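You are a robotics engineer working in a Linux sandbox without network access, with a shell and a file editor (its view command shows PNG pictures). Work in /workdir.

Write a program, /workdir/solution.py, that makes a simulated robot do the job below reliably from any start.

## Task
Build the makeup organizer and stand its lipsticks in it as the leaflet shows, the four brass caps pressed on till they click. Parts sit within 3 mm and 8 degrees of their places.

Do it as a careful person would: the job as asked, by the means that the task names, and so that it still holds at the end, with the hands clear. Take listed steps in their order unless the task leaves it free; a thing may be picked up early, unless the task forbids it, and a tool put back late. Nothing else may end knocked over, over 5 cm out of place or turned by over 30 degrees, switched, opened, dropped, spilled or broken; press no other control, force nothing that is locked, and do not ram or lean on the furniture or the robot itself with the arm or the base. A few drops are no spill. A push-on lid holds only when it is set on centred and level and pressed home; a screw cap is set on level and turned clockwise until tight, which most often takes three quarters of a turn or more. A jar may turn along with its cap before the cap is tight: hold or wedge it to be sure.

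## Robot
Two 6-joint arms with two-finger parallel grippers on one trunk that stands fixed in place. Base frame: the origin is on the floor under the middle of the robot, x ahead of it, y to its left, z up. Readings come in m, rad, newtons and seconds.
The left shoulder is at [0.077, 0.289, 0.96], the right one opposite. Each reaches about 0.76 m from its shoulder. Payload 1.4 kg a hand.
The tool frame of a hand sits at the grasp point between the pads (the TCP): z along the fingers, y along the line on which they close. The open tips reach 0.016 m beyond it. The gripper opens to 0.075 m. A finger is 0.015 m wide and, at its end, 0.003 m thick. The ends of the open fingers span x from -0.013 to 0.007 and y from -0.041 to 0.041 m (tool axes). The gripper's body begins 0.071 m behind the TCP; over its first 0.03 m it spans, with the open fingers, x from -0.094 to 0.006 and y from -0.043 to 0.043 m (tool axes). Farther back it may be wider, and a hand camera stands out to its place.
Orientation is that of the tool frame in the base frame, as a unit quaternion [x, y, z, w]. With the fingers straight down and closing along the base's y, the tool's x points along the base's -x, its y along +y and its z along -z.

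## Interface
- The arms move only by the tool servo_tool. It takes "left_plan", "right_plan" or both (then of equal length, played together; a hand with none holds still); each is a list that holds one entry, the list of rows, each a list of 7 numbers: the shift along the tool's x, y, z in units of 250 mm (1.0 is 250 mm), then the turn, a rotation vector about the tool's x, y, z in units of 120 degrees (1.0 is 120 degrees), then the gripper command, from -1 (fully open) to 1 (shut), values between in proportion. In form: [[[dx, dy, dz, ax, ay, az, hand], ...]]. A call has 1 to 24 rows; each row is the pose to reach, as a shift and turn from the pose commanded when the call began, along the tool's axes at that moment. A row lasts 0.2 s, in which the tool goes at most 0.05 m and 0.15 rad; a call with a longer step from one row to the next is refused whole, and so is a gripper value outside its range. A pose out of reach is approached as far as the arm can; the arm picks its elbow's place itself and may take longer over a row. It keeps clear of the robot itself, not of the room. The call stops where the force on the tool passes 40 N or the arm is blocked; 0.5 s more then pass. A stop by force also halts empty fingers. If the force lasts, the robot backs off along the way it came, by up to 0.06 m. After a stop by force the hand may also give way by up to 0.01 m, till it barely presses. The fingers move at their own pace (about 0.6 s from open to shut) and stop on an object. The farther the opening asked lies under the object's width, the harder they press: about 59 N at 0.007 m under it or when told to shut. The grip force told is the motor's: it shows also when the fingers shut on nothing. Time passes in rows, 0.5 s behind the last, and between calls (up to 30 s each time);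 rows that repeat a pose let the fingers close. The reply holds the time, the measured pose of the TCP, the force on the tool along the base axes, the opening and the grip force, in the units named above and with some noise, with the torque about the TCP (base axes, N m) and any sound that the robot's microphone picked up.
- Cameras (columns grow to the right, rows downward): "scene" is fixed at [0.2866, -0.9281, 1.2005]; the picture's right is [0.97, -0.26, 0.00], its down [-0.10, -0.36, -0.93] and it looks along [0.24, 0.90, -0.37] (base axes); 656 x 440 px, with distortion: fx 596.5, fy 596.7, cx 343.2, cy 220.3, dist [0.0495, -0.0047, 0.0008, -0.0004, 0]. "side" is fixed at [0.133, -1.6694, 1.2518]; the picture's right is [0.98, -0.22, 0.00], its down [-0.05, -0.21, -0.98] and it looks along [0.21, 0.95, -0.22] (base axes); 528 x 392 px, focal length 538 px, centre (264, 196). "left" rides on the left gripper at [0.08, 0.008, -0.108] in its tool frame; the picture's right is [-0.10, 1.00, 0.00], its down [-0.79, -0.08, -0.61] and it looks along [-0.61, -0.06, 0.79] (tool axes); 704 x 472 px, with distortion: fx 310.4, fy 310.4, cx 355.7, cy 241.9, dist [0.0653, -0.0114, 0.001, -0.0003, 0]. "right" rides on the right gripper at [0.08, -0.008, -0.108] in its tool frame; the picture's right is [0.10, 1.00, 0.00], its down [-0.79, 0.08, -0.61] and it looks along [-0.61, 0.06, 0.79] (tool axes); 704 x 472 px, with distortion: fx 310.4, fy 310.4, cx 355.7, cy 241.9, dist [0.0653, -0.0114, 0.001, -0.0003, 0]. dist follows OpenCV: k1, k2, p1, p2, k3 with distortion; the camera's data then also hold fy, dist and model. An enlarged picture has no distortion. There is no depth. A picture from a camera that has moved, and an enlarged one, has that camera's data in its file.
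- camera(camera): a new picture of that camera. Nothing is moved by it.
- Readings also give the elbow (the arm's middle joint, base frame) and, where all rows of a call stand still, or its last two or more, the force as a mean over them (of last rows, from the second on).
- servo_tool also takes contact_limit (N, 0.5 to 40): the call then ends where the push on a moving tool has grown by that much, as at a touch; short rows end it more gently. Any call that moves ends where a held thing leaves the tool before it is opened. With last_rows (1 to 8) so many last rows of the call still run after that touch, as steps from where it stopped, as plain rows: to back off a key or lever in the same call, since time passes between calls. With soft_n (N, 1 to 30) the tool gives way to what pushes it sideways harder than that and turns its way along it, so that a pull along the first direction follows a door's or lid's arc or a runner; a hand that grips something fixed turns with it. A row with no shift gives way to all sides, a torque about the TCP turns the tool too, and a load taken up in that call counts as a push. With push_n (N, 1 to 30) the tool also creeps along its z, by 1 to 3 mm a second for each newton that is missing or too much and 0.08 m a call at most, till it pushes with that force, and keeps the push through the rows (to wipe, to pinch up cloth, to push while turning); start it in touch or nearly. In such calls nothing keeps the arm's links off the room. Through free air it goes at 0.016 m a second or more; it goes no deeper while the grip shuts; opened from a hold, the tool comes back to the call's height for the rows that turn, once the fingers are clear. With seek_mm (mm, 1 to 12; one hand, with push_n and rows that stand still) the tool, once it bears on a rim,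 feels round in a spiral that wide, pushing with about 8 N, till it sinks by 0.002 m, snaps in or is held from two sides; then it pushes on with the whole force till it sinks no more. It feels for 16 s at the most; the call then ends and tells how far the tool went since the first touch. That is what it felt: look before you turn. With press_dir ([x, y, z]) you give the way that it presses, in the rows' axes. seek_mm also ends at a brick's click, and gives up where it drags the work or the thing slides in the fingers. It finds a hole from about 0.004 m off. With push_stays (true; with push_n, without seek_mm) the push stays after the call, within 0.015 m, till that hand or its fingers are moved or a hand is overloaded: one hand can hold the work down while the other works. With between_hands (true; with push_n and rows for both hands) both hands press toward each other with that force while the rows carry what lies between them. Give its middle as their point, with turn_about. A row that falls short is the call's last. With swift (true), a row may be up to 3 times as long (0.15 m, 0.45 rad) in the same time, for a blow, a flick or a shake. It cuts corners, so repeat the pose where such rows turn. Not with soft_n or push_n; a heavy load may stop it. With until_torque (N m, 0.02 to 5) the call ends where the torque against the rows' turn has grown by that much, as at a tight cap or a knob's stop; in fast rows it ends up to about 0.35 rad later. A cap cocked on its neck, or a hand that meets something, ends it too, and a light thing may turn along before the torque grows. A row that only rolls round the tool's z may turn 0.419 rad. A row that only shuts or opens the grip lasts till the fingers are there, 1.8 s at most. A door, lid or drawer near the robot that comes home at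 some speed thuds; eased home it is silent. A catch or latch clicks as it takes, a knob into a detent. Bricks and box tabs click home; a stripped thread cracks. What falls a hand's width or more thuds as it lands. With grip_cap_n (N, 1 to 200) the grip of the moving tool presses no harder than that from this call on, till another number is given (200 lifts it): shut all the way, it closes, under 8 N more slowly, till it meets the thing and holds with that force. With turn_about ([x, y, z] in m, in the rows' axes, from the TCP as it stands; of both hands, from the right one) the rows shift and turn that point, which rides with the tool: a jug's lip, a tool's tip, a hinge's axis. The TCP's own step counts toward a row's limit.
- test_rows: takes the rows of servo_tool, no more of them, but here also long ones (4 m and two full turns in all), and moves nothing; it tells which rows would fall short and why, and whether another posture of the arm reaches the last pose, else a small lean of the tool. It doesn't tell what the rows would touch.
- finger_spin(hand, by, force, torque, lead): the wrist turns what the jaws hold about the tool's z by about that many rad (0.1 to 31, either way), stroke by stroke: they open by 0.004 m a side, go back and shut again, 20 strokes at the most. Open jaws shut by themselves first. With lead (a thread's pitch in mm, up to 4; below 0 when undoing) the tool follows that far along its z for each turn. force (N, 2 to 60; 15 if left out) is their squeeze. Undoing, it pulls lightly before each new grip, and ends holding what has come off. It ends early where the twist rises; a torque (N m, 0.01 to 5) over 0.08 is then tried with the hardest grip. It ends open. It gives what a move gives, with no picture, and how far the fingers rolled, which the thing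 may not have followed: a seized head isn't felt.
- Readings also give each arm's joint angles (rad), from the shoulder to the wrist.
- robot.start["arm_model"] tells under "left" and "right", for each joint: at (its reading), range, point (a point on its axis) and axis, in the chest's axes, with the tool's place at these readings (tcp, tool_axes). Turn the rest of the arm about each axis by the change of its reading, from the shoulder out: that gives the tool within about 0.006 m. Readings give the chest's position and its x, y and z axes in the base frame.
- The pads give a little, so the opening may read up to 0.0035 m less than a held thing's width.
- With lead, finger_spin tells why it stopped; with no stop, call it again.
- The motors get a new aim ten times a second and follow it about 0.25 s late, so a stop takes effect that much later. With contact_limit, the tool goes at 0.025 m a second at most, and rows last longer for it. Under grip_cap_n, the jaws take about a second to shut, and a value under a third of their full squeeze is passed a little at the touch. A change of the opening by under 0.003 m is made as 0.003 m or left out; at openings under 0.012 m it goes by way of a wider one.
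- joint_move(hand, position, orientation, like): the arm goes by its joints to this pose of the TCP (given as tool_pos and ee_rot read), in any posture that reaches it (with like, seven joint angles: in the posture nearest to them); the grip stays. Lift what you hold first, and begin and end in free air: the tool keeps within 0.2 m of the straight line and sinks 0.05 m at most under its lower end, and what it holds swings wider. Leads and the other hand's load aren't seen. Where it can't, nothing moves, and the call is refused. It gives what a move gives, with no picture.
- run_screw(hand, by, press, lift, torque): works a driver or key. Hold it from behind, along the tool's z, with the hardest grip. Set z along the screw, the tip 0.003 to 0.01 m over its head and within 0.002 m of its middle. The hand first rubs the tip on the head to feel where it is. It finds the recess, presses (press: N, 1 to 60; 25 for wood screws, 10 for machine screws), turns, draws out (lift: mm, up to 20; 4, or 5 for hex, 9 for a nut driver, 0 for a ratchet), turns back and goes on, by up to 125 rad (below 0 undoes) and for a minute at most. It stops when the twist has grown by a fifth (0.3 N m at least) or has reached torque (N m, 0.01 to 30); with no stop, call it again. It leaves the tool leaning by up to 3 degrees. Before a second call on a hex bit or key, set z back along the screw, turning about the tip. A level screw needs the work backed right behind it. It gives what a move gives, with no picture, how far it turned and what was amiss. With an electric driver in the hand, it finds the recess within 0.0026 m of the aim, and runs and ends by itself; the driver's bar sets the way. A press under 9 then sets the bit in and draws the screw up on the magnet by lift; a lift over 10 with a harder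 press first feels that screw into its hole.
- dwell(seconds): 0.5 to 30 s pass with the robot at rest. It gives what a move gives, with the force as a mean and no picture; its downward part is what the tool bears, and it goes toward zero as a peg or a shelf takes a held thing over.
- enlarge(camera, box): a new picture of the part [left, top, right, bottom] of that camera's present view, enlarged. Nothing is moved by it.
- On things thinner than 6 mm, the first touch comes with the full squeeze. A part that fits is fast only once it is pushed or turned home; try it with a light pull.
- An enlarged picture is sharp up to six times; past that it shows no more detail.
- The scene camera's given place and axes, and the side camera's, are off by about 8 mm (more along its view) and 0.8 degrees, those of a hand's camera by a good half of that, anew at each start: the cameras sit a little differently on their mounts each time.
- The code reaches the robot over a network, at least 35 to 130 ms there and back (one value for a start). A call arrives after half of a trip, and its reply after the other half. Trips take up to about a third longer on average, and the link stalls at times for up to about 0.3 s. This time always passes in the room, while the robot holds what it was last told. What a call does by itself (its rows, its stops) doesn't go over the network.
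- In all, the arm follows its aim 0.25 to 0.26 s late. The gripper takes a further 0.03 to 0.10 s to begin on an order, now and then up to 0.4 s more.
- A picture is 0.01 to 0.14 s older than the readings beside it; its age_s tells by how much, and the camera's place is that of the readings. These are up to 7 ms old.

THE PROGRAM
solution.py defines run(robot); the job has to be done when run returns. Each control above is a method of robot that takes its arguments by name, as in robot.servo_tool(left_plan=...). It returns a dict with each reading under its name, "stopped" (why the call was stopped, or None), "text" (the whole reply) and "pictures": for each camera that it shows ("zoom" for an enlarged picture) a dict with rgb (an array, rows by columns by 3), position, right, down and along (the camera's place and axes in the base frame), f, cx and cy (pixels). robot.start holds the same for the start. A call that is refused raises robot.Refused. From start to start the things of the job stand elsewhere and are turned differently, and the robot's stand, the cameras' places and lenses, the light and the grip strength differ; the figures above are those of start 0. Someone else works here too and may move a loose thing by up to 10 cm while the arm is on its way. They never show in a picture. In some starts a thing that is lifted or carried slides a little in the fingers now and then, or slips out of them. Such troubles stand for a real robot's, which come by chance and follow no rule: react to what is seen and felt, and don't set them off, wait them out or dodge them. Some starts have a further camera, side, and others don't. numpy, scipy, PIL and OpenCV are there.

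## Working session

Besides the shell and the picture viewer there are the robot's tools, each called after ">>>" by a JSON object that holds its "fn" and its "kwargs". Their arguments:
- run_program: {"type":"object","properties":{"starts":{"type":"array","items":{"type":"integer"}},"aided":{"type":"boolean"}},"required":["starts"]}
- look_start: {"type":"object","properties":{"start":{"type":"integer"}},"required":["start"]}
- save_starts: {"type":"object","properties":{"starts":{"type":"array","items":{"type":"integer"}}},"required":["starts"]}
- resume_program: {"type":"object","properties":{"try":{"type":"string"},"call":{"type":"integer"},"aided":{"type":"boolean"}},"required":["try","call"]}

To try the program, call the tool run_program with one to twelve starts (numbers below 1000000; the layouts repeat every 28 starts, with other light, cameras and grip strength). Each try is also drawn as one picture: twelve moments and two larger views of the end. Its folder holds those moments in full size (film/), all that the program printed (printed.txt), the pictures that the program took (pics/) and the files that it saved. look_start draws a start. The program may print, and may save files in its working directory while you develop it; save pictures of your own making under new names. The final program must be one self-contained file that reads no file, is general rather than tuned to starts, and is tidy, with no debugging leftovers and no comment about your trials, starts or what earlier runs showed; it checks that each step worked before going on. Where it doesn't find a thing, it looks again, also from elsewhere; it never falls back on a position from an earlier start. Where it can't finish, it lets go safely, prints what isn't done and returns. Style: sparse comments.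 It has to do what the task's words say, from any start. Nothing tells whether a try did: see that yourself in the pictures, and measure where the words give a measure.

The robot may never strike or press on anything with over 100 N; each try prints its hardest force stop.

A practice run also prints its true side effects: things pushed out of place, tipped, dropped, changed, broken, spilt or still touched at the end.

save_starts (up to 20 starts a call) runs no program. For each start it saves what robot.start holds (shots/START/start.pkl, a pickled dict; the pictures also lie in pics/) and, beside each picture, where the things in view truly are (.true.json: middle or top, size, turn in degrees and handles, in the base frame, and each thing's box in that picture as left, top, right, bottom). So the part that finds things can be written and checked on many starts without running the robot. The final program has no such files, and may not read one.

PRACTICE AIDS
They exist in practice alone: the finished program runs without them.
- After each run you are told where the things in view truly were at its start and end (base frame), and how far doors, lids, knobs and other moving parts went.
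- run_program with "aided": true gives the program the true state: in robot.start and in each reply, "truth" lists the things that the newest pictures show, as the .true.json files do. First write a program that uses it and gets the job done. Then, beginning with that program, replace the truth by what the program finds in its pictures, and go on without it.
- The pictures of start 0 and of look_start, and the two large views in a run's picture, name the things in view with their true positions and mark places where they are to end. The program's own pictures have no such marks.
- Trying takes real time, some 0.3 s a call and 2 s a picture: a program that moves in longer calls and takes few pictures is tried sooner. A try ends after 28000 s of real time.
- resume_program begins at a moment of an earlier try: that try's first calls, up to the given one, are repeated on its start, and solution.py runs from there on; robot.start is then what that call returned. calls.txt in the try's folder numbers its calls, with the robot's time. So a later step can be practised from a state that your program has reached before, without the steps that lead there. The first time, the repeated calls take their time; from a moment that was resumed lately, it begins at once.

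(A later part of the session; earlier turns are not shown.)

```bash
cd /workdir; wc -l dev/src/*.py; nproc; free -g; cat dev/src/a_geometry.py dev/src/b_shapes.py
```

```text
   104 dev/src/a_geometry.py
   234 dev/src/b_shapes.py
   296 dev/src/c_vision.py
   250 dev/src/d_arm.py
   303 dev/src/e_scene.py
   428 dev/src/f_plan.py
   415 dev/src/g_work.py
  2030 total
2
               total        used        free      shared  buff/cache   available
Mem:               3           0           3           0           0           3
Swap:              0           0           0
"""Builds the makeup organizer of the leaflet and stands the lipsticks in it.

One Kalman filter holds the errors of the arms and cameras and the poses of all things. It is fed by fitting the
things' edges to the pictures. Grasps, regrasps and paths are planned on that model, and each step is checked in it.
"""
import itertools

import cv2
import numpy as np
from scipy.spatial import ConvexHull
from scipy.spatial.transform import Rotation

MM, DEG = 1e-3, np.pi / 180
EX, EY, EZ = np.eye(3)
I4 = np.eye(4)
TABLE = 0.74
RANDOM = np.random.default_rng(0)


class Trouble(Exception):
    """A step went wrong; it may be tried again after a fresh look."""


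class Stopped(Trouble):
    """A move of an arm ended early."""


# ---------------------------------------------------------------- rigid motions

def unit(v):
    return v / np.maximum(np.linalg.norm(v, axis=-1, keepdims=True), 1e-12)


def skew(v):
    return (np.asarray(v, float) @ np.array([[0, 0, 0, 0, 0, -1, 0, 1, 0], [0, 0, 1, 0, 0, 0, -1, 0, 0],
                                             [0, -1, 0, 1, 0, 0, 0, 0, 0]])).reshape(np.shape(v) + (3,))


def pose(p=(0, 0, 0), R=np.eye(3)):
    T = np.zeros(np.broadcast_shapes(np.shape(p)[:-1], np.shape(R)[:-2]) + (4, 4))
    T[..., :3, :3], T[..., :3, 3], T[..., 3, 3] = R, p, 1
    return T


def turn(v):
    K, a = skew(v), np.linalg.norm(v, axis=-1)[..., None, None] + 1e-12
    return pose(R=np.eye(3) + np.sin(a) / a * K + (1 - np.cos(a)) / a ** 2 * K @ K)


def spin(angle):
    return turn(np.multiply.outer(angle, EZ))


def mm(x, y, z):
    return pose(np.array([x, y, z]) * MM)


def step(d):
    """The motion of a small twist: shift, then rotation vector."""
    return pose(d[..., :3] + np.cross(d[..., 3:], d[..., :3]) / 2, turn(d[..., 3:])[..., :3, :3])


def twist(T):
    w = Rotation.from_matrix(T[..., :3, :3]).as_rotvec()
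    return np.concatenate([T[..., :3, 3], w], -1)


def inv(T):
    R = np.swapaxes(T[..., :3, :3], -1, -2)
    return pose(-(R @ T[..., :3, 3:])[..., 0], R)


def apply(T, X):
    """Points X (m, 3) under one pose or a stack of poses."""
    return X @ np.swapaxes(T[..., :3, :3], -1, -2) + (T[..., None, :3, 3] if np.ndim(X) > 1 else T[..., :3, 3])


def adjoint(T):
    A = np.zeros((6, 6))
    A[:3, :3] = A[3:, 3:] = T[:3, :3]
    A[:3, 3:] = skew(T[:3, 3]) @ T[:3, :3]
    return A


def heading(T):
    return np.arctan2(T[..., 1, 0], T[..., 0, 0])


def level(T):
    return pose(T[..., :3, 3]) @ spin(heading(T))


def lifted(T, height):
    return pose(np.multiply.outer(height, EZ)) @ T


def wrap(angle):
    return (angle + np.pi) % (2 * np.pi) - np.pi


def thin(count, most):
    return np.unique(np.linspace(0, count - 1, min(count, most)).astype(int))


# ---------------------------------------------------------------- shapes (sizes in mm)

# Log red/green and blue/green against the table's, their spreads, and the range of log brightness.
COLOURS = {
    'table': (0, 0, .035, .035, -1.0, .5),
    'white': (.17, -.19, .045, .055, -.3, 1.5),
    'paper': (.17, -.21, .05, .07, -.1, 1.5),
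    'wood': (.37, -.51, .05, .085, -1.1, .5),
    'gold': (.31, -.82, .08, .16, -1.0, .7),
    'pink': (.48, -.07, .075, .045, -.7, .6),
    'green': (-.12, -.20, .04, .055, -1.4, .4),
    'red': (1.15, -.02, .22, .08, -1.2, .1),
    'purple': (.56, .37, .11, .11, -1.0, .2),
    'orange': (.72, -.55, .075, .10, -.9, .3),
    'dark': (.14, -.14, .06, .06, -3.0, -.4),
}
NAMES = list(COLOURS)


def segment(a, b, pitch):
    n = max(2, int(np.linalg.norm(b - a) / pitch + .6))
    return a + (np.arange(n)[:, None] + .5) / n * (b - a)


class Shape:
    """Boxes, convex hulls and turned profiles, with their edges as rows: point, tangent, two normals, id, colour."""

    def __init__(self, colour, boxes=(), lathes=(), hulls=(), lines=(), bevel=.5, pitch=2.):
        self.colour, self.bevel, self.pitch, self.rows = colour, bevel * MM, pitch * MM, []
        self.boxes = np.array(boxes, float).reshape(-1, 3, 2) * MM
        self.lathes = [(T, np.array(profile, float) * MM, tint) for T, profile, tint in lathes]
        self.corners = [np.array(list(itertools.product(*b))) for b in self.boxes] + [np.array(h) * MM for h in hulls]
        faces = [np.unique(ConvexHull(c).equations.round(6), axis=0) for c in self.corners]
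        most = max([len(f) for f in faces], default=1)
        self.planes = np.array([np.resize(f, (most, 4)) for f in faces]).reshape(-1, most, 4)
        for box in self.boxes:
            self.add_box(box)
        for T, profile, tint in self.lathes:
            self.add_circles(T, profile, tint)
        for a, b, n1, n2 in lines:
            a, b = np.array(a) * MM, np.array(b) * MM
            self.add(segment(a, b, self.pitch), unit(b - a), n1, n2, colour)
        self.edges = np.vstack(self.rows or [np.zeros((0, 14))])
        cloud = [self.edges[:, :3]]
        for c, planes in list(zip(self.corners, faces))[len(self.boxes):]:
            cloud += [c] + [segment(a, b, 4 * MM) for a, b in itertools.combinations(c, 2)
                            if (abs(np.c_[[a, b], [1, 1]] @ planes.T).max(0) < 1e-5).sum() > 1]
        for T, profile, _ in self.lathes:
            ring = spin(np.arange(12) * 30 * DEG)[:, :3, 0] * profile[:, 0].max()
            cloud += [apply(T, ring + EZ * h) for h in np.arange(profile[:, 1].min(), profile[:, 1].max(), 6 * MM)]
        cloud = np.vstack(cloud)
        self.low, self.high = cloud.min(0), cloud.max(0)
        self.centre, self.radius = (self.low + self.high) / 2, np.linalg.norm(self.high - self.low) / 2
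        self.hull = cloud[ConvexHull(cloud).vertices]
        cell = np.clip(self.radius / 8, 3 * MM, 9 * MM)
        self.cloud = np.vstack([self.hull[thin(len(self.hull), 40)],
                                cloud[np.unique(np.round(cloud / cell), axis=0, return_index=True)[1]]])
        inner = RANDOM.uniform(self.low, self.high, (1200, 3))
        self.inner = inner[self.distance(inner) <= 0]
        self.bulk = np.vstack(self.corners or [self.hull])

    def add(self, P, tangent, n1, n2, colour):
        tail = [len(self.rows), NAMES.index(colour)]
        self.rows.append(np.hstack([P] + [np.broadcast_to(x, (len(P), np.shape(x)[-1])) for x in (tangent, n1, n2, tail)]))

    def add_box(self, box):
        for k, si, sj in itertools.product(range(3), (0, 1), (0, 1)):
            i, j = (k + 1) % 3, (k + 2) % 3
            ends = np.zeros((2, 3))
            ends[:, k], ends[:, i], ends[:, j] = box[k], box[i, si], box[j, sj]
            P, u, v = segment(*ends, self.pitch), np.eye(3)[i] * (2 * si - 1), np.eye(3)[j] * (2 * sj - 1)
            beside = (P[:, None] + .2 * MM * np.array([u - v, v - u, u + v]))[:, :, None]
            buried = ((beside > self.boxes[..., 0]) & (beside < self.boxes[..., 1])).all(3).any((1, 2))
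            self.add(P[~buried], np.eye(3)[k], u, v, self.colour)

    def add_circles(self, T, profile, colour):
        normals, R = unit(np.diff(profile, axis=0)[:, ::-1] * [1, -1]), T[:3, :3].T
        for k, (r, h) in enumerate(profile):
            if r > 0:
                n = 20 if r < 5 * MM else 36 if r < 15 * MM else 72
                out = spin(np.arange(n) * 2 * np.pi / n)[:, :3, 0]
                n1, n2 = (out * a + EZ * b for a, b in normals[np.clip([k - 1, k], 0, len(normals) - 1)])
                self.add(apply(T, out * r + EZ * h), np.cross(EZ, out) @ R, n1 @ R, n2 @ R, colour)

    def outline(self, eye):
        """The edges that show from the eye: point, tangent, outward normal (zero on creases), id, colour."""
        E = self.edges
        facing = np.einsum('ikj,ij->ik', E[:, 6:12].reshape(-1, 2, 3), unit(eye - E[:, :3]))
        front = facing > np.where((E[:, [7, 10]] < 0) & (facing[:, ::-1] <= 0) & (self is MIRROR), .3, 0)
        E, rim = E[front.any(1)], (front[:, :1] ^ front[:, 1:])[front.any(1)]
        both = E[:, 6:9] + E[:, 9:12]
        out = unit(np.cross(E[:, 3:6], eye - E[:, :3]))
        out *= np.sign((out * both).sum(1, keepdims=True))
        rounded = self.bevel * (np.where(rim, out, unit(both)) - both) * (E[:, 12:13] < 12 * len(self.boxes))
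        rows = [np.hstack([E[:, :3] + rounded, E[:, 3:6], out * rim, E[:, 12:]])]
        for T, profile, colour in self.lathes:
            e = apply(inv(T), eye)
            for (r0, h0), (r1, h1) in zip(profile, profile[1:]):
                c = (r0 + (e[2] - h0) * (r1 - r0) / (h1 - h0)) / np.hypot(e[0], e[1]) if h1 > h0 + MM else 1
                for a in np.arctan2(e[1], e[0]) + np.arccos(c) * np.array([1, -1]) if abs(c) < 1 else ():
                    u = np.array([np.cos(a), np.sin(a), 0])
                    A, B = apply(T, np.array([u * r0 + EZ * h0, u * r1 + EZ * h1]))
                    P = segment(A, B, 1.2 * MM)
                    tail = [*unit(B - A), *T[:3, :3] @ u, len(self.rows) + len(rows), NAMES.index(colour)]
                    rows.append(np.hstack([P, np.tile(tail, (len(P), 1))]))
        return np.vstack(rows)

    def hides(self, eye, X, grow=0.):
        """Which of the points X lie behind this shape."""
        d = X - eye
        far = 1 - (MM + 2 * grow) / np.linalg.norm(d, axis=1)
        with np.errstate(all='ignore'):
            slope = np.tensordot(d, self.planes[..., :3], (1, 2))
            t = -(self.planes[..., :3] @ eye + self.planes[..., 3] + self.bevel * .45 + .05 * MM - grow) / slope
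            enter, leave = np.where(slope < 0, t, 0).max(2), np.where(slope >= 0, t, 9).min(2)
            hit = ((enter < leave) & (enter > 0) & (enter < far[:, None])).any(1)
            for T, profile, _ in self.lathes:
                e, u = apply(inv(T), eye), d @ T[:3, :3]
                for (r0, h0), (r1, h1) in zip(profile, profile[1:]):
                    if h0 == h1:
                        t = (h0 - e[2]) / u[:, 2]
                        r = np.hypot(e[0] + t * u[:, 0], e[1] + t * u[:, 1])
                        hit |= (t > 0) & (t < far) & (r > min(r0, r1)) & (r < max(r0, r1) - .1 * MM + grow)
                        continue
                    k = (r1 - r0) / (h1 - h0)
                    r, w = r0 + (grow - .1 * MM) * np.sign(h1 - h0) + k * (e[2] - h0), k * u[:, 2]
                    a, b, c = u[:, 0] ** 2 + u[:, 1] ** 2 - w * w, u[:, :2] @ e[:2] - r * w, e[:2] @ e[:2] - r * r
                    for t in (-b + np.sqrt(b * b - a * c) * np.array([[1], [-1]])) / a:
                        h = e[2] + t * u[:, 2]
                        hit |= (t > 0) & (t < far) & (h > min(h0, h1)) & (h < max(h0, h1))
        return hit

    def outside(self, X):
        """Distance of the points from the bounding box."""
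        return np.linalg.norm(np.maximum(np.maximum(self.low - X, X - self.high), 0), axis=-1)

    def distance(self, X):
        d = (np.tensordot(X, self.planes[..., :3], (1, 2)) + self.planes[..., 3]).max(2).min(1, initial=1.)
        for T, profile, _ in self.lathes:
            P, h = apply(inv(T), X), profile[:, 1]
            radial = np.hypot(P[:, 0], P[:, 1]) - profile[:, 0].max()
            d = np.minimum(d, np.maximum(radial, abs(P[:, 2] - (h.max() + h.min()) / 2) - np.ptp(h) / 2))
        return d

    def solids(self):
        """Corner points of each convex piece."""
        ring = spin(np.arange(12) * 30 * DEG)[:, :3, 0]
        return self.corners + [apply(T, np.vstack([ring * r + EZ * h for r, h in p])) for T, p, _ in self.lathes]


class Ball:
    """A piece of an arm."""
    centre, radius = np.zeros(3), 46 * MM
    cloud = unit(np.array([p for p in itertools.product((-1, 0, 1), repeat=3) if any(p)])) * radius

    def distance(self, X):
        return np.linalg.norm(X, axis=-1) - self.radius

    outside = distance

    def solids(self):
        return [self.cloud]


def slotted(x0, x1, y, floor, top, slots):
    xs = [x0] + [x + s * half for x, half in slots for s in (-1, 1)] + [x1]
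    return [(a, b, -y, y, floor, top) for a, b in zip(xs[::2], xs[1::2])]


def fence(x, y, a, b, wall_x, wall_y, z0, z1):
    return [(x - a - wall_x, x + a + wall_x, y - b - wall_y, y - b, z0, z1), (x - a - wall_x, x - a, y - b, y + b, z0, z1),
            (x - a - wall_x, x + a + wall_x, y + b, y + b + wall_y, z0, z1), (x + a, x + a + wall_x, y - b, y + b, z0, z1)]


def lipstick_shape(colour):
    return Shape(colour, lathes=[(I4, [(0, 0), (10, 0), (10, 23.5)], colour), (I4, [(10.3, 23.5), (10.3, 29)], 'gold'),
                                 (I4, [(10, 29), (10, 75.5), (9.4, 76), (0, 76)], colour)])


def finger_shape(side):
    """A finger about its inner face, in the tool's axes. Each section gives z, back x, front x and the two thicknesses."""
    sections = [(16, 7, -9, 3, 3), (-11, 7, -27, 6.3, 4), (-34, 7, -47, 16, 10), (-50, 7, -95, 25, 27), (-71, 7, -95, 29, 29)]
    rings = [[(x, y * side, z) for x, thick in ((back, a), (front, b)) for y in (0, thick)] for z, back, front, a, b in sections]
    return Shape('dark', hulls=[a + b for a, b in zip(rings, rings[1:])], bevel=0)


def finger_edges():
    """The outline of the open fingers as the hand's camera sees it."""
    lines = [((6.05, 39.6, 11.85), (6.2, 43.4, -10), EX, (0, 1, .3)), ((6.25, 44.8, -14.7), (6.4, 55, -39.4), EX, (0, 1, .3)),
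             ((-12.9, 36.8, 8), (-27.4, 36.8, -13), -EY, (-.82, 0, .57))]
    return Shape('dark', lines=[np.array(line) * [1, side, 1] for line in lines for side in (1, -1)], bevel=0)


# A part's frame is under its middle; x runs to the right as seen from the organizer's front, y to its back.
RODS = [(x, y) for y in (50, -50) for x in (122, -122)]
GROOVES = (100, 0, -100)
BASE = Shape('white', [(-135, 135, -65, 65, 2.7, 8), (-135, 135, -65, -55.4, 8, 14), (-135, 135, 55.4, 65, 8, 14),
                       (-104, 104, 57, 63.5, 14, 37.5)] + slotted(-135, 135, 55.4, 8, 14, [(x, 4.5) for x in GROOVES[::-1]]),
             [(mm(x, y, 0), [(2.9, 14), (2.9, 78.8), (1.7, 80), (0, 80)], 'gold') for x, y in RODS])
DECK = Shape('wood', [(-135, 135, -65, 65, 0, 8)] + fence(-42, -14, 41.9, 27.4, 4.1, 4.1, 8, 30)
             + fence(0, 46, 70.7, 2.9, 4.1, 5.2, 8, 24)
             + [(x, x + 2.8, y, y + 2.2, 8, 29.3) for x in (-83.9, -2.9) for y in (-18.1, -12.1)],
             [(mm(x, y, 0), [(3.6, 8.01), (3.6, 8)], 'wood') for x, y in RODS]
             + [(mm(58, -12, 0), [(29.4, 8), (29.4, 17.6), (25.7, 17.6), (25.7, 8)], 'wood')])
WALL = Shape('wood', [(-4, 4, -55, 55, 0, 56)], pitch=1.5)
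LONG = Shape('white', [(-41.5, 41.5, -1.5, 1.5, 0, 17)] + slotted(-41.5, 41.5, 1.5, 17, 34, [(-14.4, 1.8), (14.4, 1.8)]),
             bevel=.2, pitch=1.)
SHORT = Shape('white', [(-1.5, 1.5, -27, 27, 17, 34), (-1.5, 1.5, -27, -1.8, 0, 17), (-1.5, 1.5, 1.8, 27, 0, 17)],
              bevel=.2, pitch=1.)
MIRROR = Shape('pink', [(-70, 70, -2.5, 2.5, 0, 110)], pitch=1.5)
MIRROR.inner = MIRROR.inner[((abs(MIRROR.inner[:, 0]) > 64 * MM) | (MIRROR.inner[:, 2] > 104 * MM)) & (MIRROR.inner[:, 2] > 15 * MM)]
DRAWER = Shape('pink', [(-45, 45, -46.5, 61.7, 0, 2)] + fence(0, 7.6, 42.2, 51.3, 2.8, 2.8, 2, 47),
               [(mm(0, -46.5, 23) @ turn(EX * 90 * DEG), [(3.9, 0), (3.9, 7.5), (7.8, 7.5), (7.8, 13.5), (5.8, 15.5), (0, 15.5)],
                 'gold')], bevel=1.)
CUP = Shape('green', lathes=[(I4, [(0, 0), (25, 0), (25, 75), (22, 75), (22, 4), (0, 4)], 'green')])
CAP = Shape('gold', lathes=[(I4, [(3.2, 0), (7, 0), (7, 11), (4, 14), (0, 14)], 'gold')])
WALL_RACK = Shape('wood', [(-20, 190, -35, 35, 0, 5)]
                  + slotted(-20, 190, 35, 5, 14.3, [(0, 5), (45, 5), (90, 5), (130, 2.3), (170, 2.3)]))
MIRROR_RACK = Shape('wood', [(-20, 60, -40, 40, 0, 5)] + slotted(-20, 60, 40, 5, 14.3, [(0, 2.3), (40, 3.4)]))
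LEAFLET = Shape('white', [(-200, 200, 0, 3, 0, 300)], pitch=5.)
LEAFLET.colour = 'paper'
FINGERS = {side: finger_shape(side) for side in (1, -1)}
FINGER_EDGES = finger_edges()
PALM = Shape('dark', bevel=0, hulls=[list(itertools.product(*box)) for box in (
    ((-94, 8), (-45, 45), (-84, -69)), ((-20, 8), (-42, 42), (-69, -56)), ((-78, -10), (-34, 34), (-170, -84)),
    ((-92, -70), (-22, 22), (-108, -84)), ((-10, 80), (-14, 14), (-124, -112)))]
    + [[(x, y, z) for x, z in ((70, -115), (90, -100), (105, -120), (85, -135)) for y in (-21, 21)]])
PLATES = (WALL, LONG, SHORT, MIRROR)
LIPSTICKS = [lipstick_shape(colour) for colour in ('red', 'purple', 'orange')]
BALL = Ball()
TABLETOP = Shape('table', [(150, 1200, -1000, 1000, 700, 740)], pitch=500.)
PEDESTAL = Shape('dark', [(-100, 140, -400, 400, 860, 920)], pitch=10.)
```

```bash
cd /workdir; cat dev/src/d_arm.py
```

```text
# ---------------------------------------------------------------- the arms

LOW = np.array([-2.583, -1.536, .035, -1.536, .035, -2.059])
HIGH = np.array([3.019, 2.059, 3.054, 1.536, 3.107, 2.059])
ZERO = np.array([0, 0, 90, 90, 90, 0]) * DEG
UPPER_ARM, FOREARM, FOREARM_BEND = .264, np.hypot(.245, .06), np.arctan2(.06, .245)
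STIFFNESS = np.array([80, 80, 80, 10, 10, 10])
FRICTION = np.array([6, 13.8, 8.8, 5.4, 7, 6]) * MM
BACKLASH = np.array([2.1, .6, 0, 0, .7, .6]) * MM
FINGERS_DOWN = np.diag([-1., 1, -1, 1])
OPEN = .075
LOOSE = (8, 8, 0, 0, 0, 8), I4


def tool_pose(p, yaw, tilt):
    """Fingers down, then tilted toward the direction yaw (degrees)."""
    return pose(p) @ spin(np.multiply(yaw, DEG)) @ turn(np.multiply.outer(tilt, -EY * DEG)) @ FINGERS_DOWN


def between(A, B, shares):
    d = twist(inv(A) @ B)
    return A @ pose(np.outer(shares, d[:3])) @ turn(np.outer(shares, d[3:]))


def hand(T, gap):
    return [(FINGERS[k], T @ pose(np.multiply.outer(gap * k / 2, EY))) for k in (1, -1)] + [(PALM, T)]


def picture_pose(picture):
    u, _, vt = np.linalg.svd(np.column_stack([picture[k] for k in ('right', 'down', 'along')]))
    return pose(picture['position'], u @ vt)


class Camera(Frame):
    def __init__(self, belief, parent, T, sigma, name, picture):
        super().__init__(belief, parent, T, sigma)
        self.name, self.plain, self.samples, self.table_colour = name, View(picture, self), [], np.array([95., 115, 140])


class Body(Frame):
    def __init__(self, belief, name, shape, parent=None, T=I4):
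        super().__init__(belief, parent, T)
        self.name, self.shape, self.known = name, shape, False
        self.sense, self.credit, self.play = 0, 0, LOOSE


class Arm:
    """Kinematics with the estimated errors, and moves that allow for the joints' friction and softness."""

    def __init__(self, scene, name):
        self.scene, self.name, self.side = scene, name, 1 if name == 'left' else -1
        belief, start, s = scene.belief, scene.robot.start, self.side
        self.axes = np.array([[0, 0, -s], EY, EY, EY, [s, 0, 0], [0, 0, s]], float)
        self.nominal = np.array([mm(60, 300 * s, 960), mm(20, 0, 0), mm(0, 0, 264), mm(245, 0, 60), mm(0, 0, -74), I4,
                                 mm(-44, 0, -166.3) @ FINGERS_DOWN])
        self.shoulder, self.links = self.nominal[0, :3, 3], []
        for T, axis, shift, lean, offset in zip(self.nominal, [*self.axes, EZ], ((12, 8, 5), 3, 4, 4, 3, 3, 4),
                                                (.8, .3, .4, .4, .4, .4, .4), (.8, .8, .8, 2.4, 2.4, 2.4, 0)):
            self.links.append(Frame(belief, self.links[-1] if self.links else None, T,
                                    np.r_[np.broadcast_to(shift, 3), np.hypot(lean, offset * axis)]))
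        self.tool = self.links[-1]
        model = start['arm_model'][name]
        chest = pose(start['chest position'], np.transpose(start['chest axes']))
        mount = inv(chest @ pose(model['tcp'], np.transpose(model['tool_axes']))) @ picture_pose(start['pictures'][name])
        self.mount = pose(mount[:3, 3], Rotation.from_matrix(mount[:3, :3]).as_matrix())
        self.camera = Camera(belief, self.tool, self.mount, [3.5, 3.5, 7, .5, .5, .5], name, start['pictures'][name])
        self.fingers, self.aligned = Body(belief, 'fingers', FINGER_EDGES, self.tool), 0
        self.fingers.blur([.4, .4, .4, 1, 1, 1])
        self.reading, self.slack, self.way, self.bias = None, np.zeros(6), np.zeros(6), np.zeros(6)
        self.command, self.lost, self.squeeze, self.opening = None, True, 200, OPEN
        self.held, self.weight, self.sag = None, 0., np.zeros(6)
        self.read(start)

    def chain(self, q, links=None):
        """Poses after each joint, and of the tool."""
        links = [link.local for link in self.links] if links is None else links
        joints, poses = turn((q - ZERO)[..., None] * self.axes), [I4]
        for j in range(6):
            poses.append(poses[-1] @ links[j] @ joints[..., j, :, :])
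        return poses[1:] + [poses[-1] @ links[6]]

    def ideal_ik(self, T):
        x, z = T[..., :3, 0], T[..., :3, 2]
        wrist = T[..., :3, 3] - .1663 * z - .044 * x - self.shoulder
        bearing = np.arctan2(wrist[..., 1], wrist[..., 0])
        out = unit(wrist * [1, 1, 0])
        across = out[..., [1, 0, 2]] * [-1, 1, 1]
        pitch = np.arctan2((z * out).sum(-1), -z[..., 2])
        u = (wrist * out).sum(-1) - .02 - .074 * np.sin(pitch)
        v = wrist[..., 2] + .074 * np.cos(pitch)
        span = np.hypot(u, v)
        d = span.clip(.05, UPPER_ARM + FOREARM - MM)
        q2 = np.arctan2(u, v) - np.arccos((d * d + UPPER_ARM ** 2 - FOREARM ** 2) / (2 * d * UPPER_ARM))
        q3 = np.arccos((d * d - UPPER_ARM ** 2 - FOREARM ** 2) / (2 * UPPER_ARM * FOREARM)) + FOREARM_BEND
        n = out * np.cos(pitch)[..., None] + EZ * np.sin(pitch)[..., None]
        roll = np.arctan2((np.cross(n, x) * z).sum(-1), -(n * x).sum(-1))
        swing = np.arcsin((z * across).sum(-1).clip(-1, 1))
        q = np.stack([-self.side * bearing, q2, q3, np.pi - pitch - q2 - q3, np.pi / 2 + self.side * swing,
                      self.side * roll], -1)
        limits = np.minimum(q - LOW, HIGH - q) - [0, .05, .05, .05, .3, .05]
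        return q, np.minimum(limits.min(-1), np.minimum(6 * (.509 - span), 3 * (span - .19)))

    def solve(self, T, rounds=4):
        """Joint angles that truly bring the tool to T, and the room left to the limits (negative: out of reach)."""
        q, room = self.ideal_ik(self.nominal[0] @ inv(self.links[0].local) @ T)
        for _ in range(rounds):
            q, room = self.ideal_ik(self.chain(q, self.nominal)[6] @ inv(self.chain(q)[6]) @ T)
        return q, room

    def motion(self, q, point, links=None):
        """How each joint moves a point of the tool and turns the tool: (..., 6 joints, 6)."""
        P = self.chain(q, links)
        axes = np.stack([T[..., :3, :3] @ axis for T, axis in zip(P, self.axes)], -2)
        levers = np.stack([apply(P[6], point) - T[..., :3, 3] for T in P[:6]], -2)
        return np.concatenate([np.cross(axes, levers), axes], -1)

    def read(self, reply):
        """Merges the fine reading of the position with the coarse ones of the angles."""
        q = np.array(reply[self.name + '_joint angles'])[[0, 1, 3, 4, 5, 6]]
        T, trust = self.chain(q, self.nominal)[6], np.repeat([12, 1], 3)
        turned = Rotation.from_quat(reply[self.name + '_ee_rot']) * Rotation.from_matrix(T[:3, :3].T)
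        error = np.r_[reply[self.name + '_tool_pos'] - T[:3, 3], turned.as_rotvec()] * trust
        J = self.motion(q, np.zeros(3), self.nominal) * trust
        self.note(q + np.linalg.solve(J @ J.T + np.eye(6), J @ error))
        self.gap = reply[self.name + '_finger_gap']

    def note(self, reading):
        change = reading - (reading if self.reading is None else self.reading)
        self.slack = np.clip(self.slack + change, -BACKLASH, BACKLASH)
        self.reading, self.q = reading, reading - self.slack
        for link, axis, angle, moved in zip(self.links, self.axes, self.q - ZERO, abs(change)):
            link.joint = turn(axis * angle)
            link.blur(np.r_[0, 0, 0, axis * np.sqrt(.07 ** 2 * moved + .03 ** 2 * min(moved / .01, 1))])
        self.tool.blur(np.repeat([.8, .1], 3) * np.sqrt(np.linalg.norm(change)))

    def balls(self, q):
        """Centres of the balls that enclose the arm."""
        P = self.chain(q)
        p = [T[..., :3, 3] for T in P]
        bend = apply(P[2], np.array([.06, 0, .06]))
        return np.array([p[1] + (p[2] - p[1]) * s for s in np.linspace(.2, 1, 5)]
                        + [bend + (p[3] - bend) * s for s in np.linspace(0, 1, 5)]
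                        + [p[4], apply(P[3], np.array([.055, 0, -.074])), apply(P[6], np.array([-.044, 0, -.125]))])

    def solids(self, q, gap, load=None):
        T = self.chain(q)[6]
        return hand(T, gap) + [(BALL, pose(c)) for c in self.balls(q)[2:]] + ([(load.shape, T @ load.local)] if load else [])

    def give(self, q, force, point):
        """How far the joints yield when the tool exerts a force at one of its points."""
        return self.motion(q, point)[..., :3] @ force / STIFFNESS

    def send(self, commands, **options):
        poses, last = [], self.chain(self.command, self.nominal)[6]
        for T in self.chain(commands, self.nominal)[6]:
            d = twist(inv(last) @ T)
            n = int(max(np.linalg.norm(d[:3]) / .049, np.linalg.norm(d[3:]) / .147)) + 1
            poses.extend(between(last, T, np.arange(1, n + 1) / n))
            last = T
        last, self.command = self.chain(self.command, self.nominal)[6], commands[-1]
        for k in range(0, len(poses), 24):
            rows = twist(inv(last) @ np.array(poses[k:k + 24])) / np.repeat([.25, 120 * DEG], 3)
            rows = np.c_[rows, np.full(len(rows), 1 - 2 * self.opening / OPEN)]
            reply = self.scene.call('servo_tool', **{self.name + '_plan': [rows.round(7).tolist()]}, **options)
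            last = poses[k:k + 24][-1]
            if reply['stopped']:
                self.command, self.lost, self.sag = self.reading, True, np.zeros(6)
                raise Stopped(f'the {self.name} arm was stopped: {reply["stopped"]}')
        return reply

    def take_command(self):
        """After a stop the commanded pose is unknown; this sets it anew."""
        T = self.chain(self.reading + self.sag, self.nominal)[6]
        try:
            self.scene.call('joint_move', hand=self.name, position=T[:3, 3].tolist(),
                            orientation=Rotation.from_matrix(T[:3, :3]).as_quat().tolist())
            self.lost = False
        except self.scene.robot.Refused:
            pass
        self.command, self.bias = self.ideal_ik(T)[0], np.zeros(6)

    def play(self, path, push=None, point=np.zeros(3), rest=2, free=True):
        """Runs through the joint angles, one set a row. In free air the lag that is left is learnt."""
        path = np.array(path)
        sag = np.zeros_like(path)
        if self.held:
            sag += self.give(path, EZ * self.weight, apply(self.held.local, self.held.shape.centre))
        if push is not None:
            sag += self.give(path, push, point)
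        share = np.minimum(np.arange(1, len(path) + 1) / min(len(path), 6), 1)[:, None]
        sag += (1 - share) * (self.sag - sag[0])
        q, lag, travel, commands = self.q, self.command - self.q - self.sag, np.zeros(6), []
        for target, yielded in zip(path, sag):
            moves = abs(target - q) > .4 * MM
            way = np.where(moves, np.sign(target - q), self.way)
            travel = travel * (way == self.way) + abs(target - q) * moves
            self.way, q = way, np.where(moves, target, q)
            lag = np.where(moves, self.bias + way * FRICTION, lag)
            commands.append(q + lag + yielded)
        before, self.sag = self.q, sag[-1]
        reply = self.send(np.array(commands + commands[-1:] * rest))
        self.slack = np.where(travel > 10 * MM, self.way * BACKLASH, self.slack)
        self.q = self.reading - self.slack
        if free:
            seen = self.command - self.q - self.sag - self.way * FRICTION
            moved = (travel > 10 * MM) | ((self.q - before) * self.way > .7 * MM)
            stuck = ~moved & (travel > 0)
            self.bias = np.where(moved, self.bias + .2 * (seen - self.bias), self.bias + stuck * .5 * self.way * np.minimum(travel, 2 * MM))
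        return reply

    def glide(self, via, pace=1., **options):
        """Moves through the given joint angles, slowing toward the end."""
        via = np.array([self.q, *via])
        fine = np.vstack([np.linspace(a, b, 8, endpoint=False) for a, b in zip(via, via[1:])] + [via[-1:]])
        T = self.chain(fine)[6]
        d = twist(inv(T[:-1]) @ T[1:])
        rows = np.r_[0, np.cumsum(np.maximum(np.linalg.norm(d[:, :3], axis=1) / .04, np.linalg.norm(d[:, 3:], axis=1) / .125))]
        share = np.linspace(0, 1, int(rows[-1] / pace * 1.15) + 3)[1:]
        share = np.interp(share, [0, .75, 1], [0, .85, 1])
        return self.play(np.column_stack([np.interp(share * rows[-1], rows, x) for x in fine.T]), **options)

    def line(self, *targets, pace=.4, **options):
        """Moves the tool straight through the targets."""
        corners = [self.tool.pose(), *targets]
        q, room = self.solve(np.concatenate([between(a, b, np.arange(1, 7) / 6) for a, b in zip(corners, corners[1:])]))
        if room.min() < -.035:
            raise Trouble(f'out of the {self.name} arm\'s reach')
        return self.glide(q, pace, **options)

    def settle(self, T, point, tolerance, tries=3):
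        """Nudges the tool till a point of it is within the tolerance of where the pose T has it."""
        for k in range(tries + 1):
            now = self.tool.pose()
            miss = np.linalg.norm(np.r_[apply(now, point) - apply(T, point), twist(inv(now) @ T)[3:] * .03])
            if miss < tolerance or k == tries:
                return miss
            self.play([self.solve(T)[0]])

    def relax(self):
        """Takes the push off whatever the tool touches."""
        start, self.way, self.sag = self.command, np.zeros(6), np.zeros(6)
        self.send(start + np.minimum(np.arange(1, 5) / 3, 1)[:, None] * (self.q + self.bias - start))

    def grip(self, opening, squeeze=None):
        self.opening = float(np.clip(opening, 0, OPEN))
        options = {} if squeeze in (None, self.squeeze) else {'grip_cap_n': squeeze}
        self.squeeze = squeeze or self.squeeze
        return self.send(self.command[None], **options)
```

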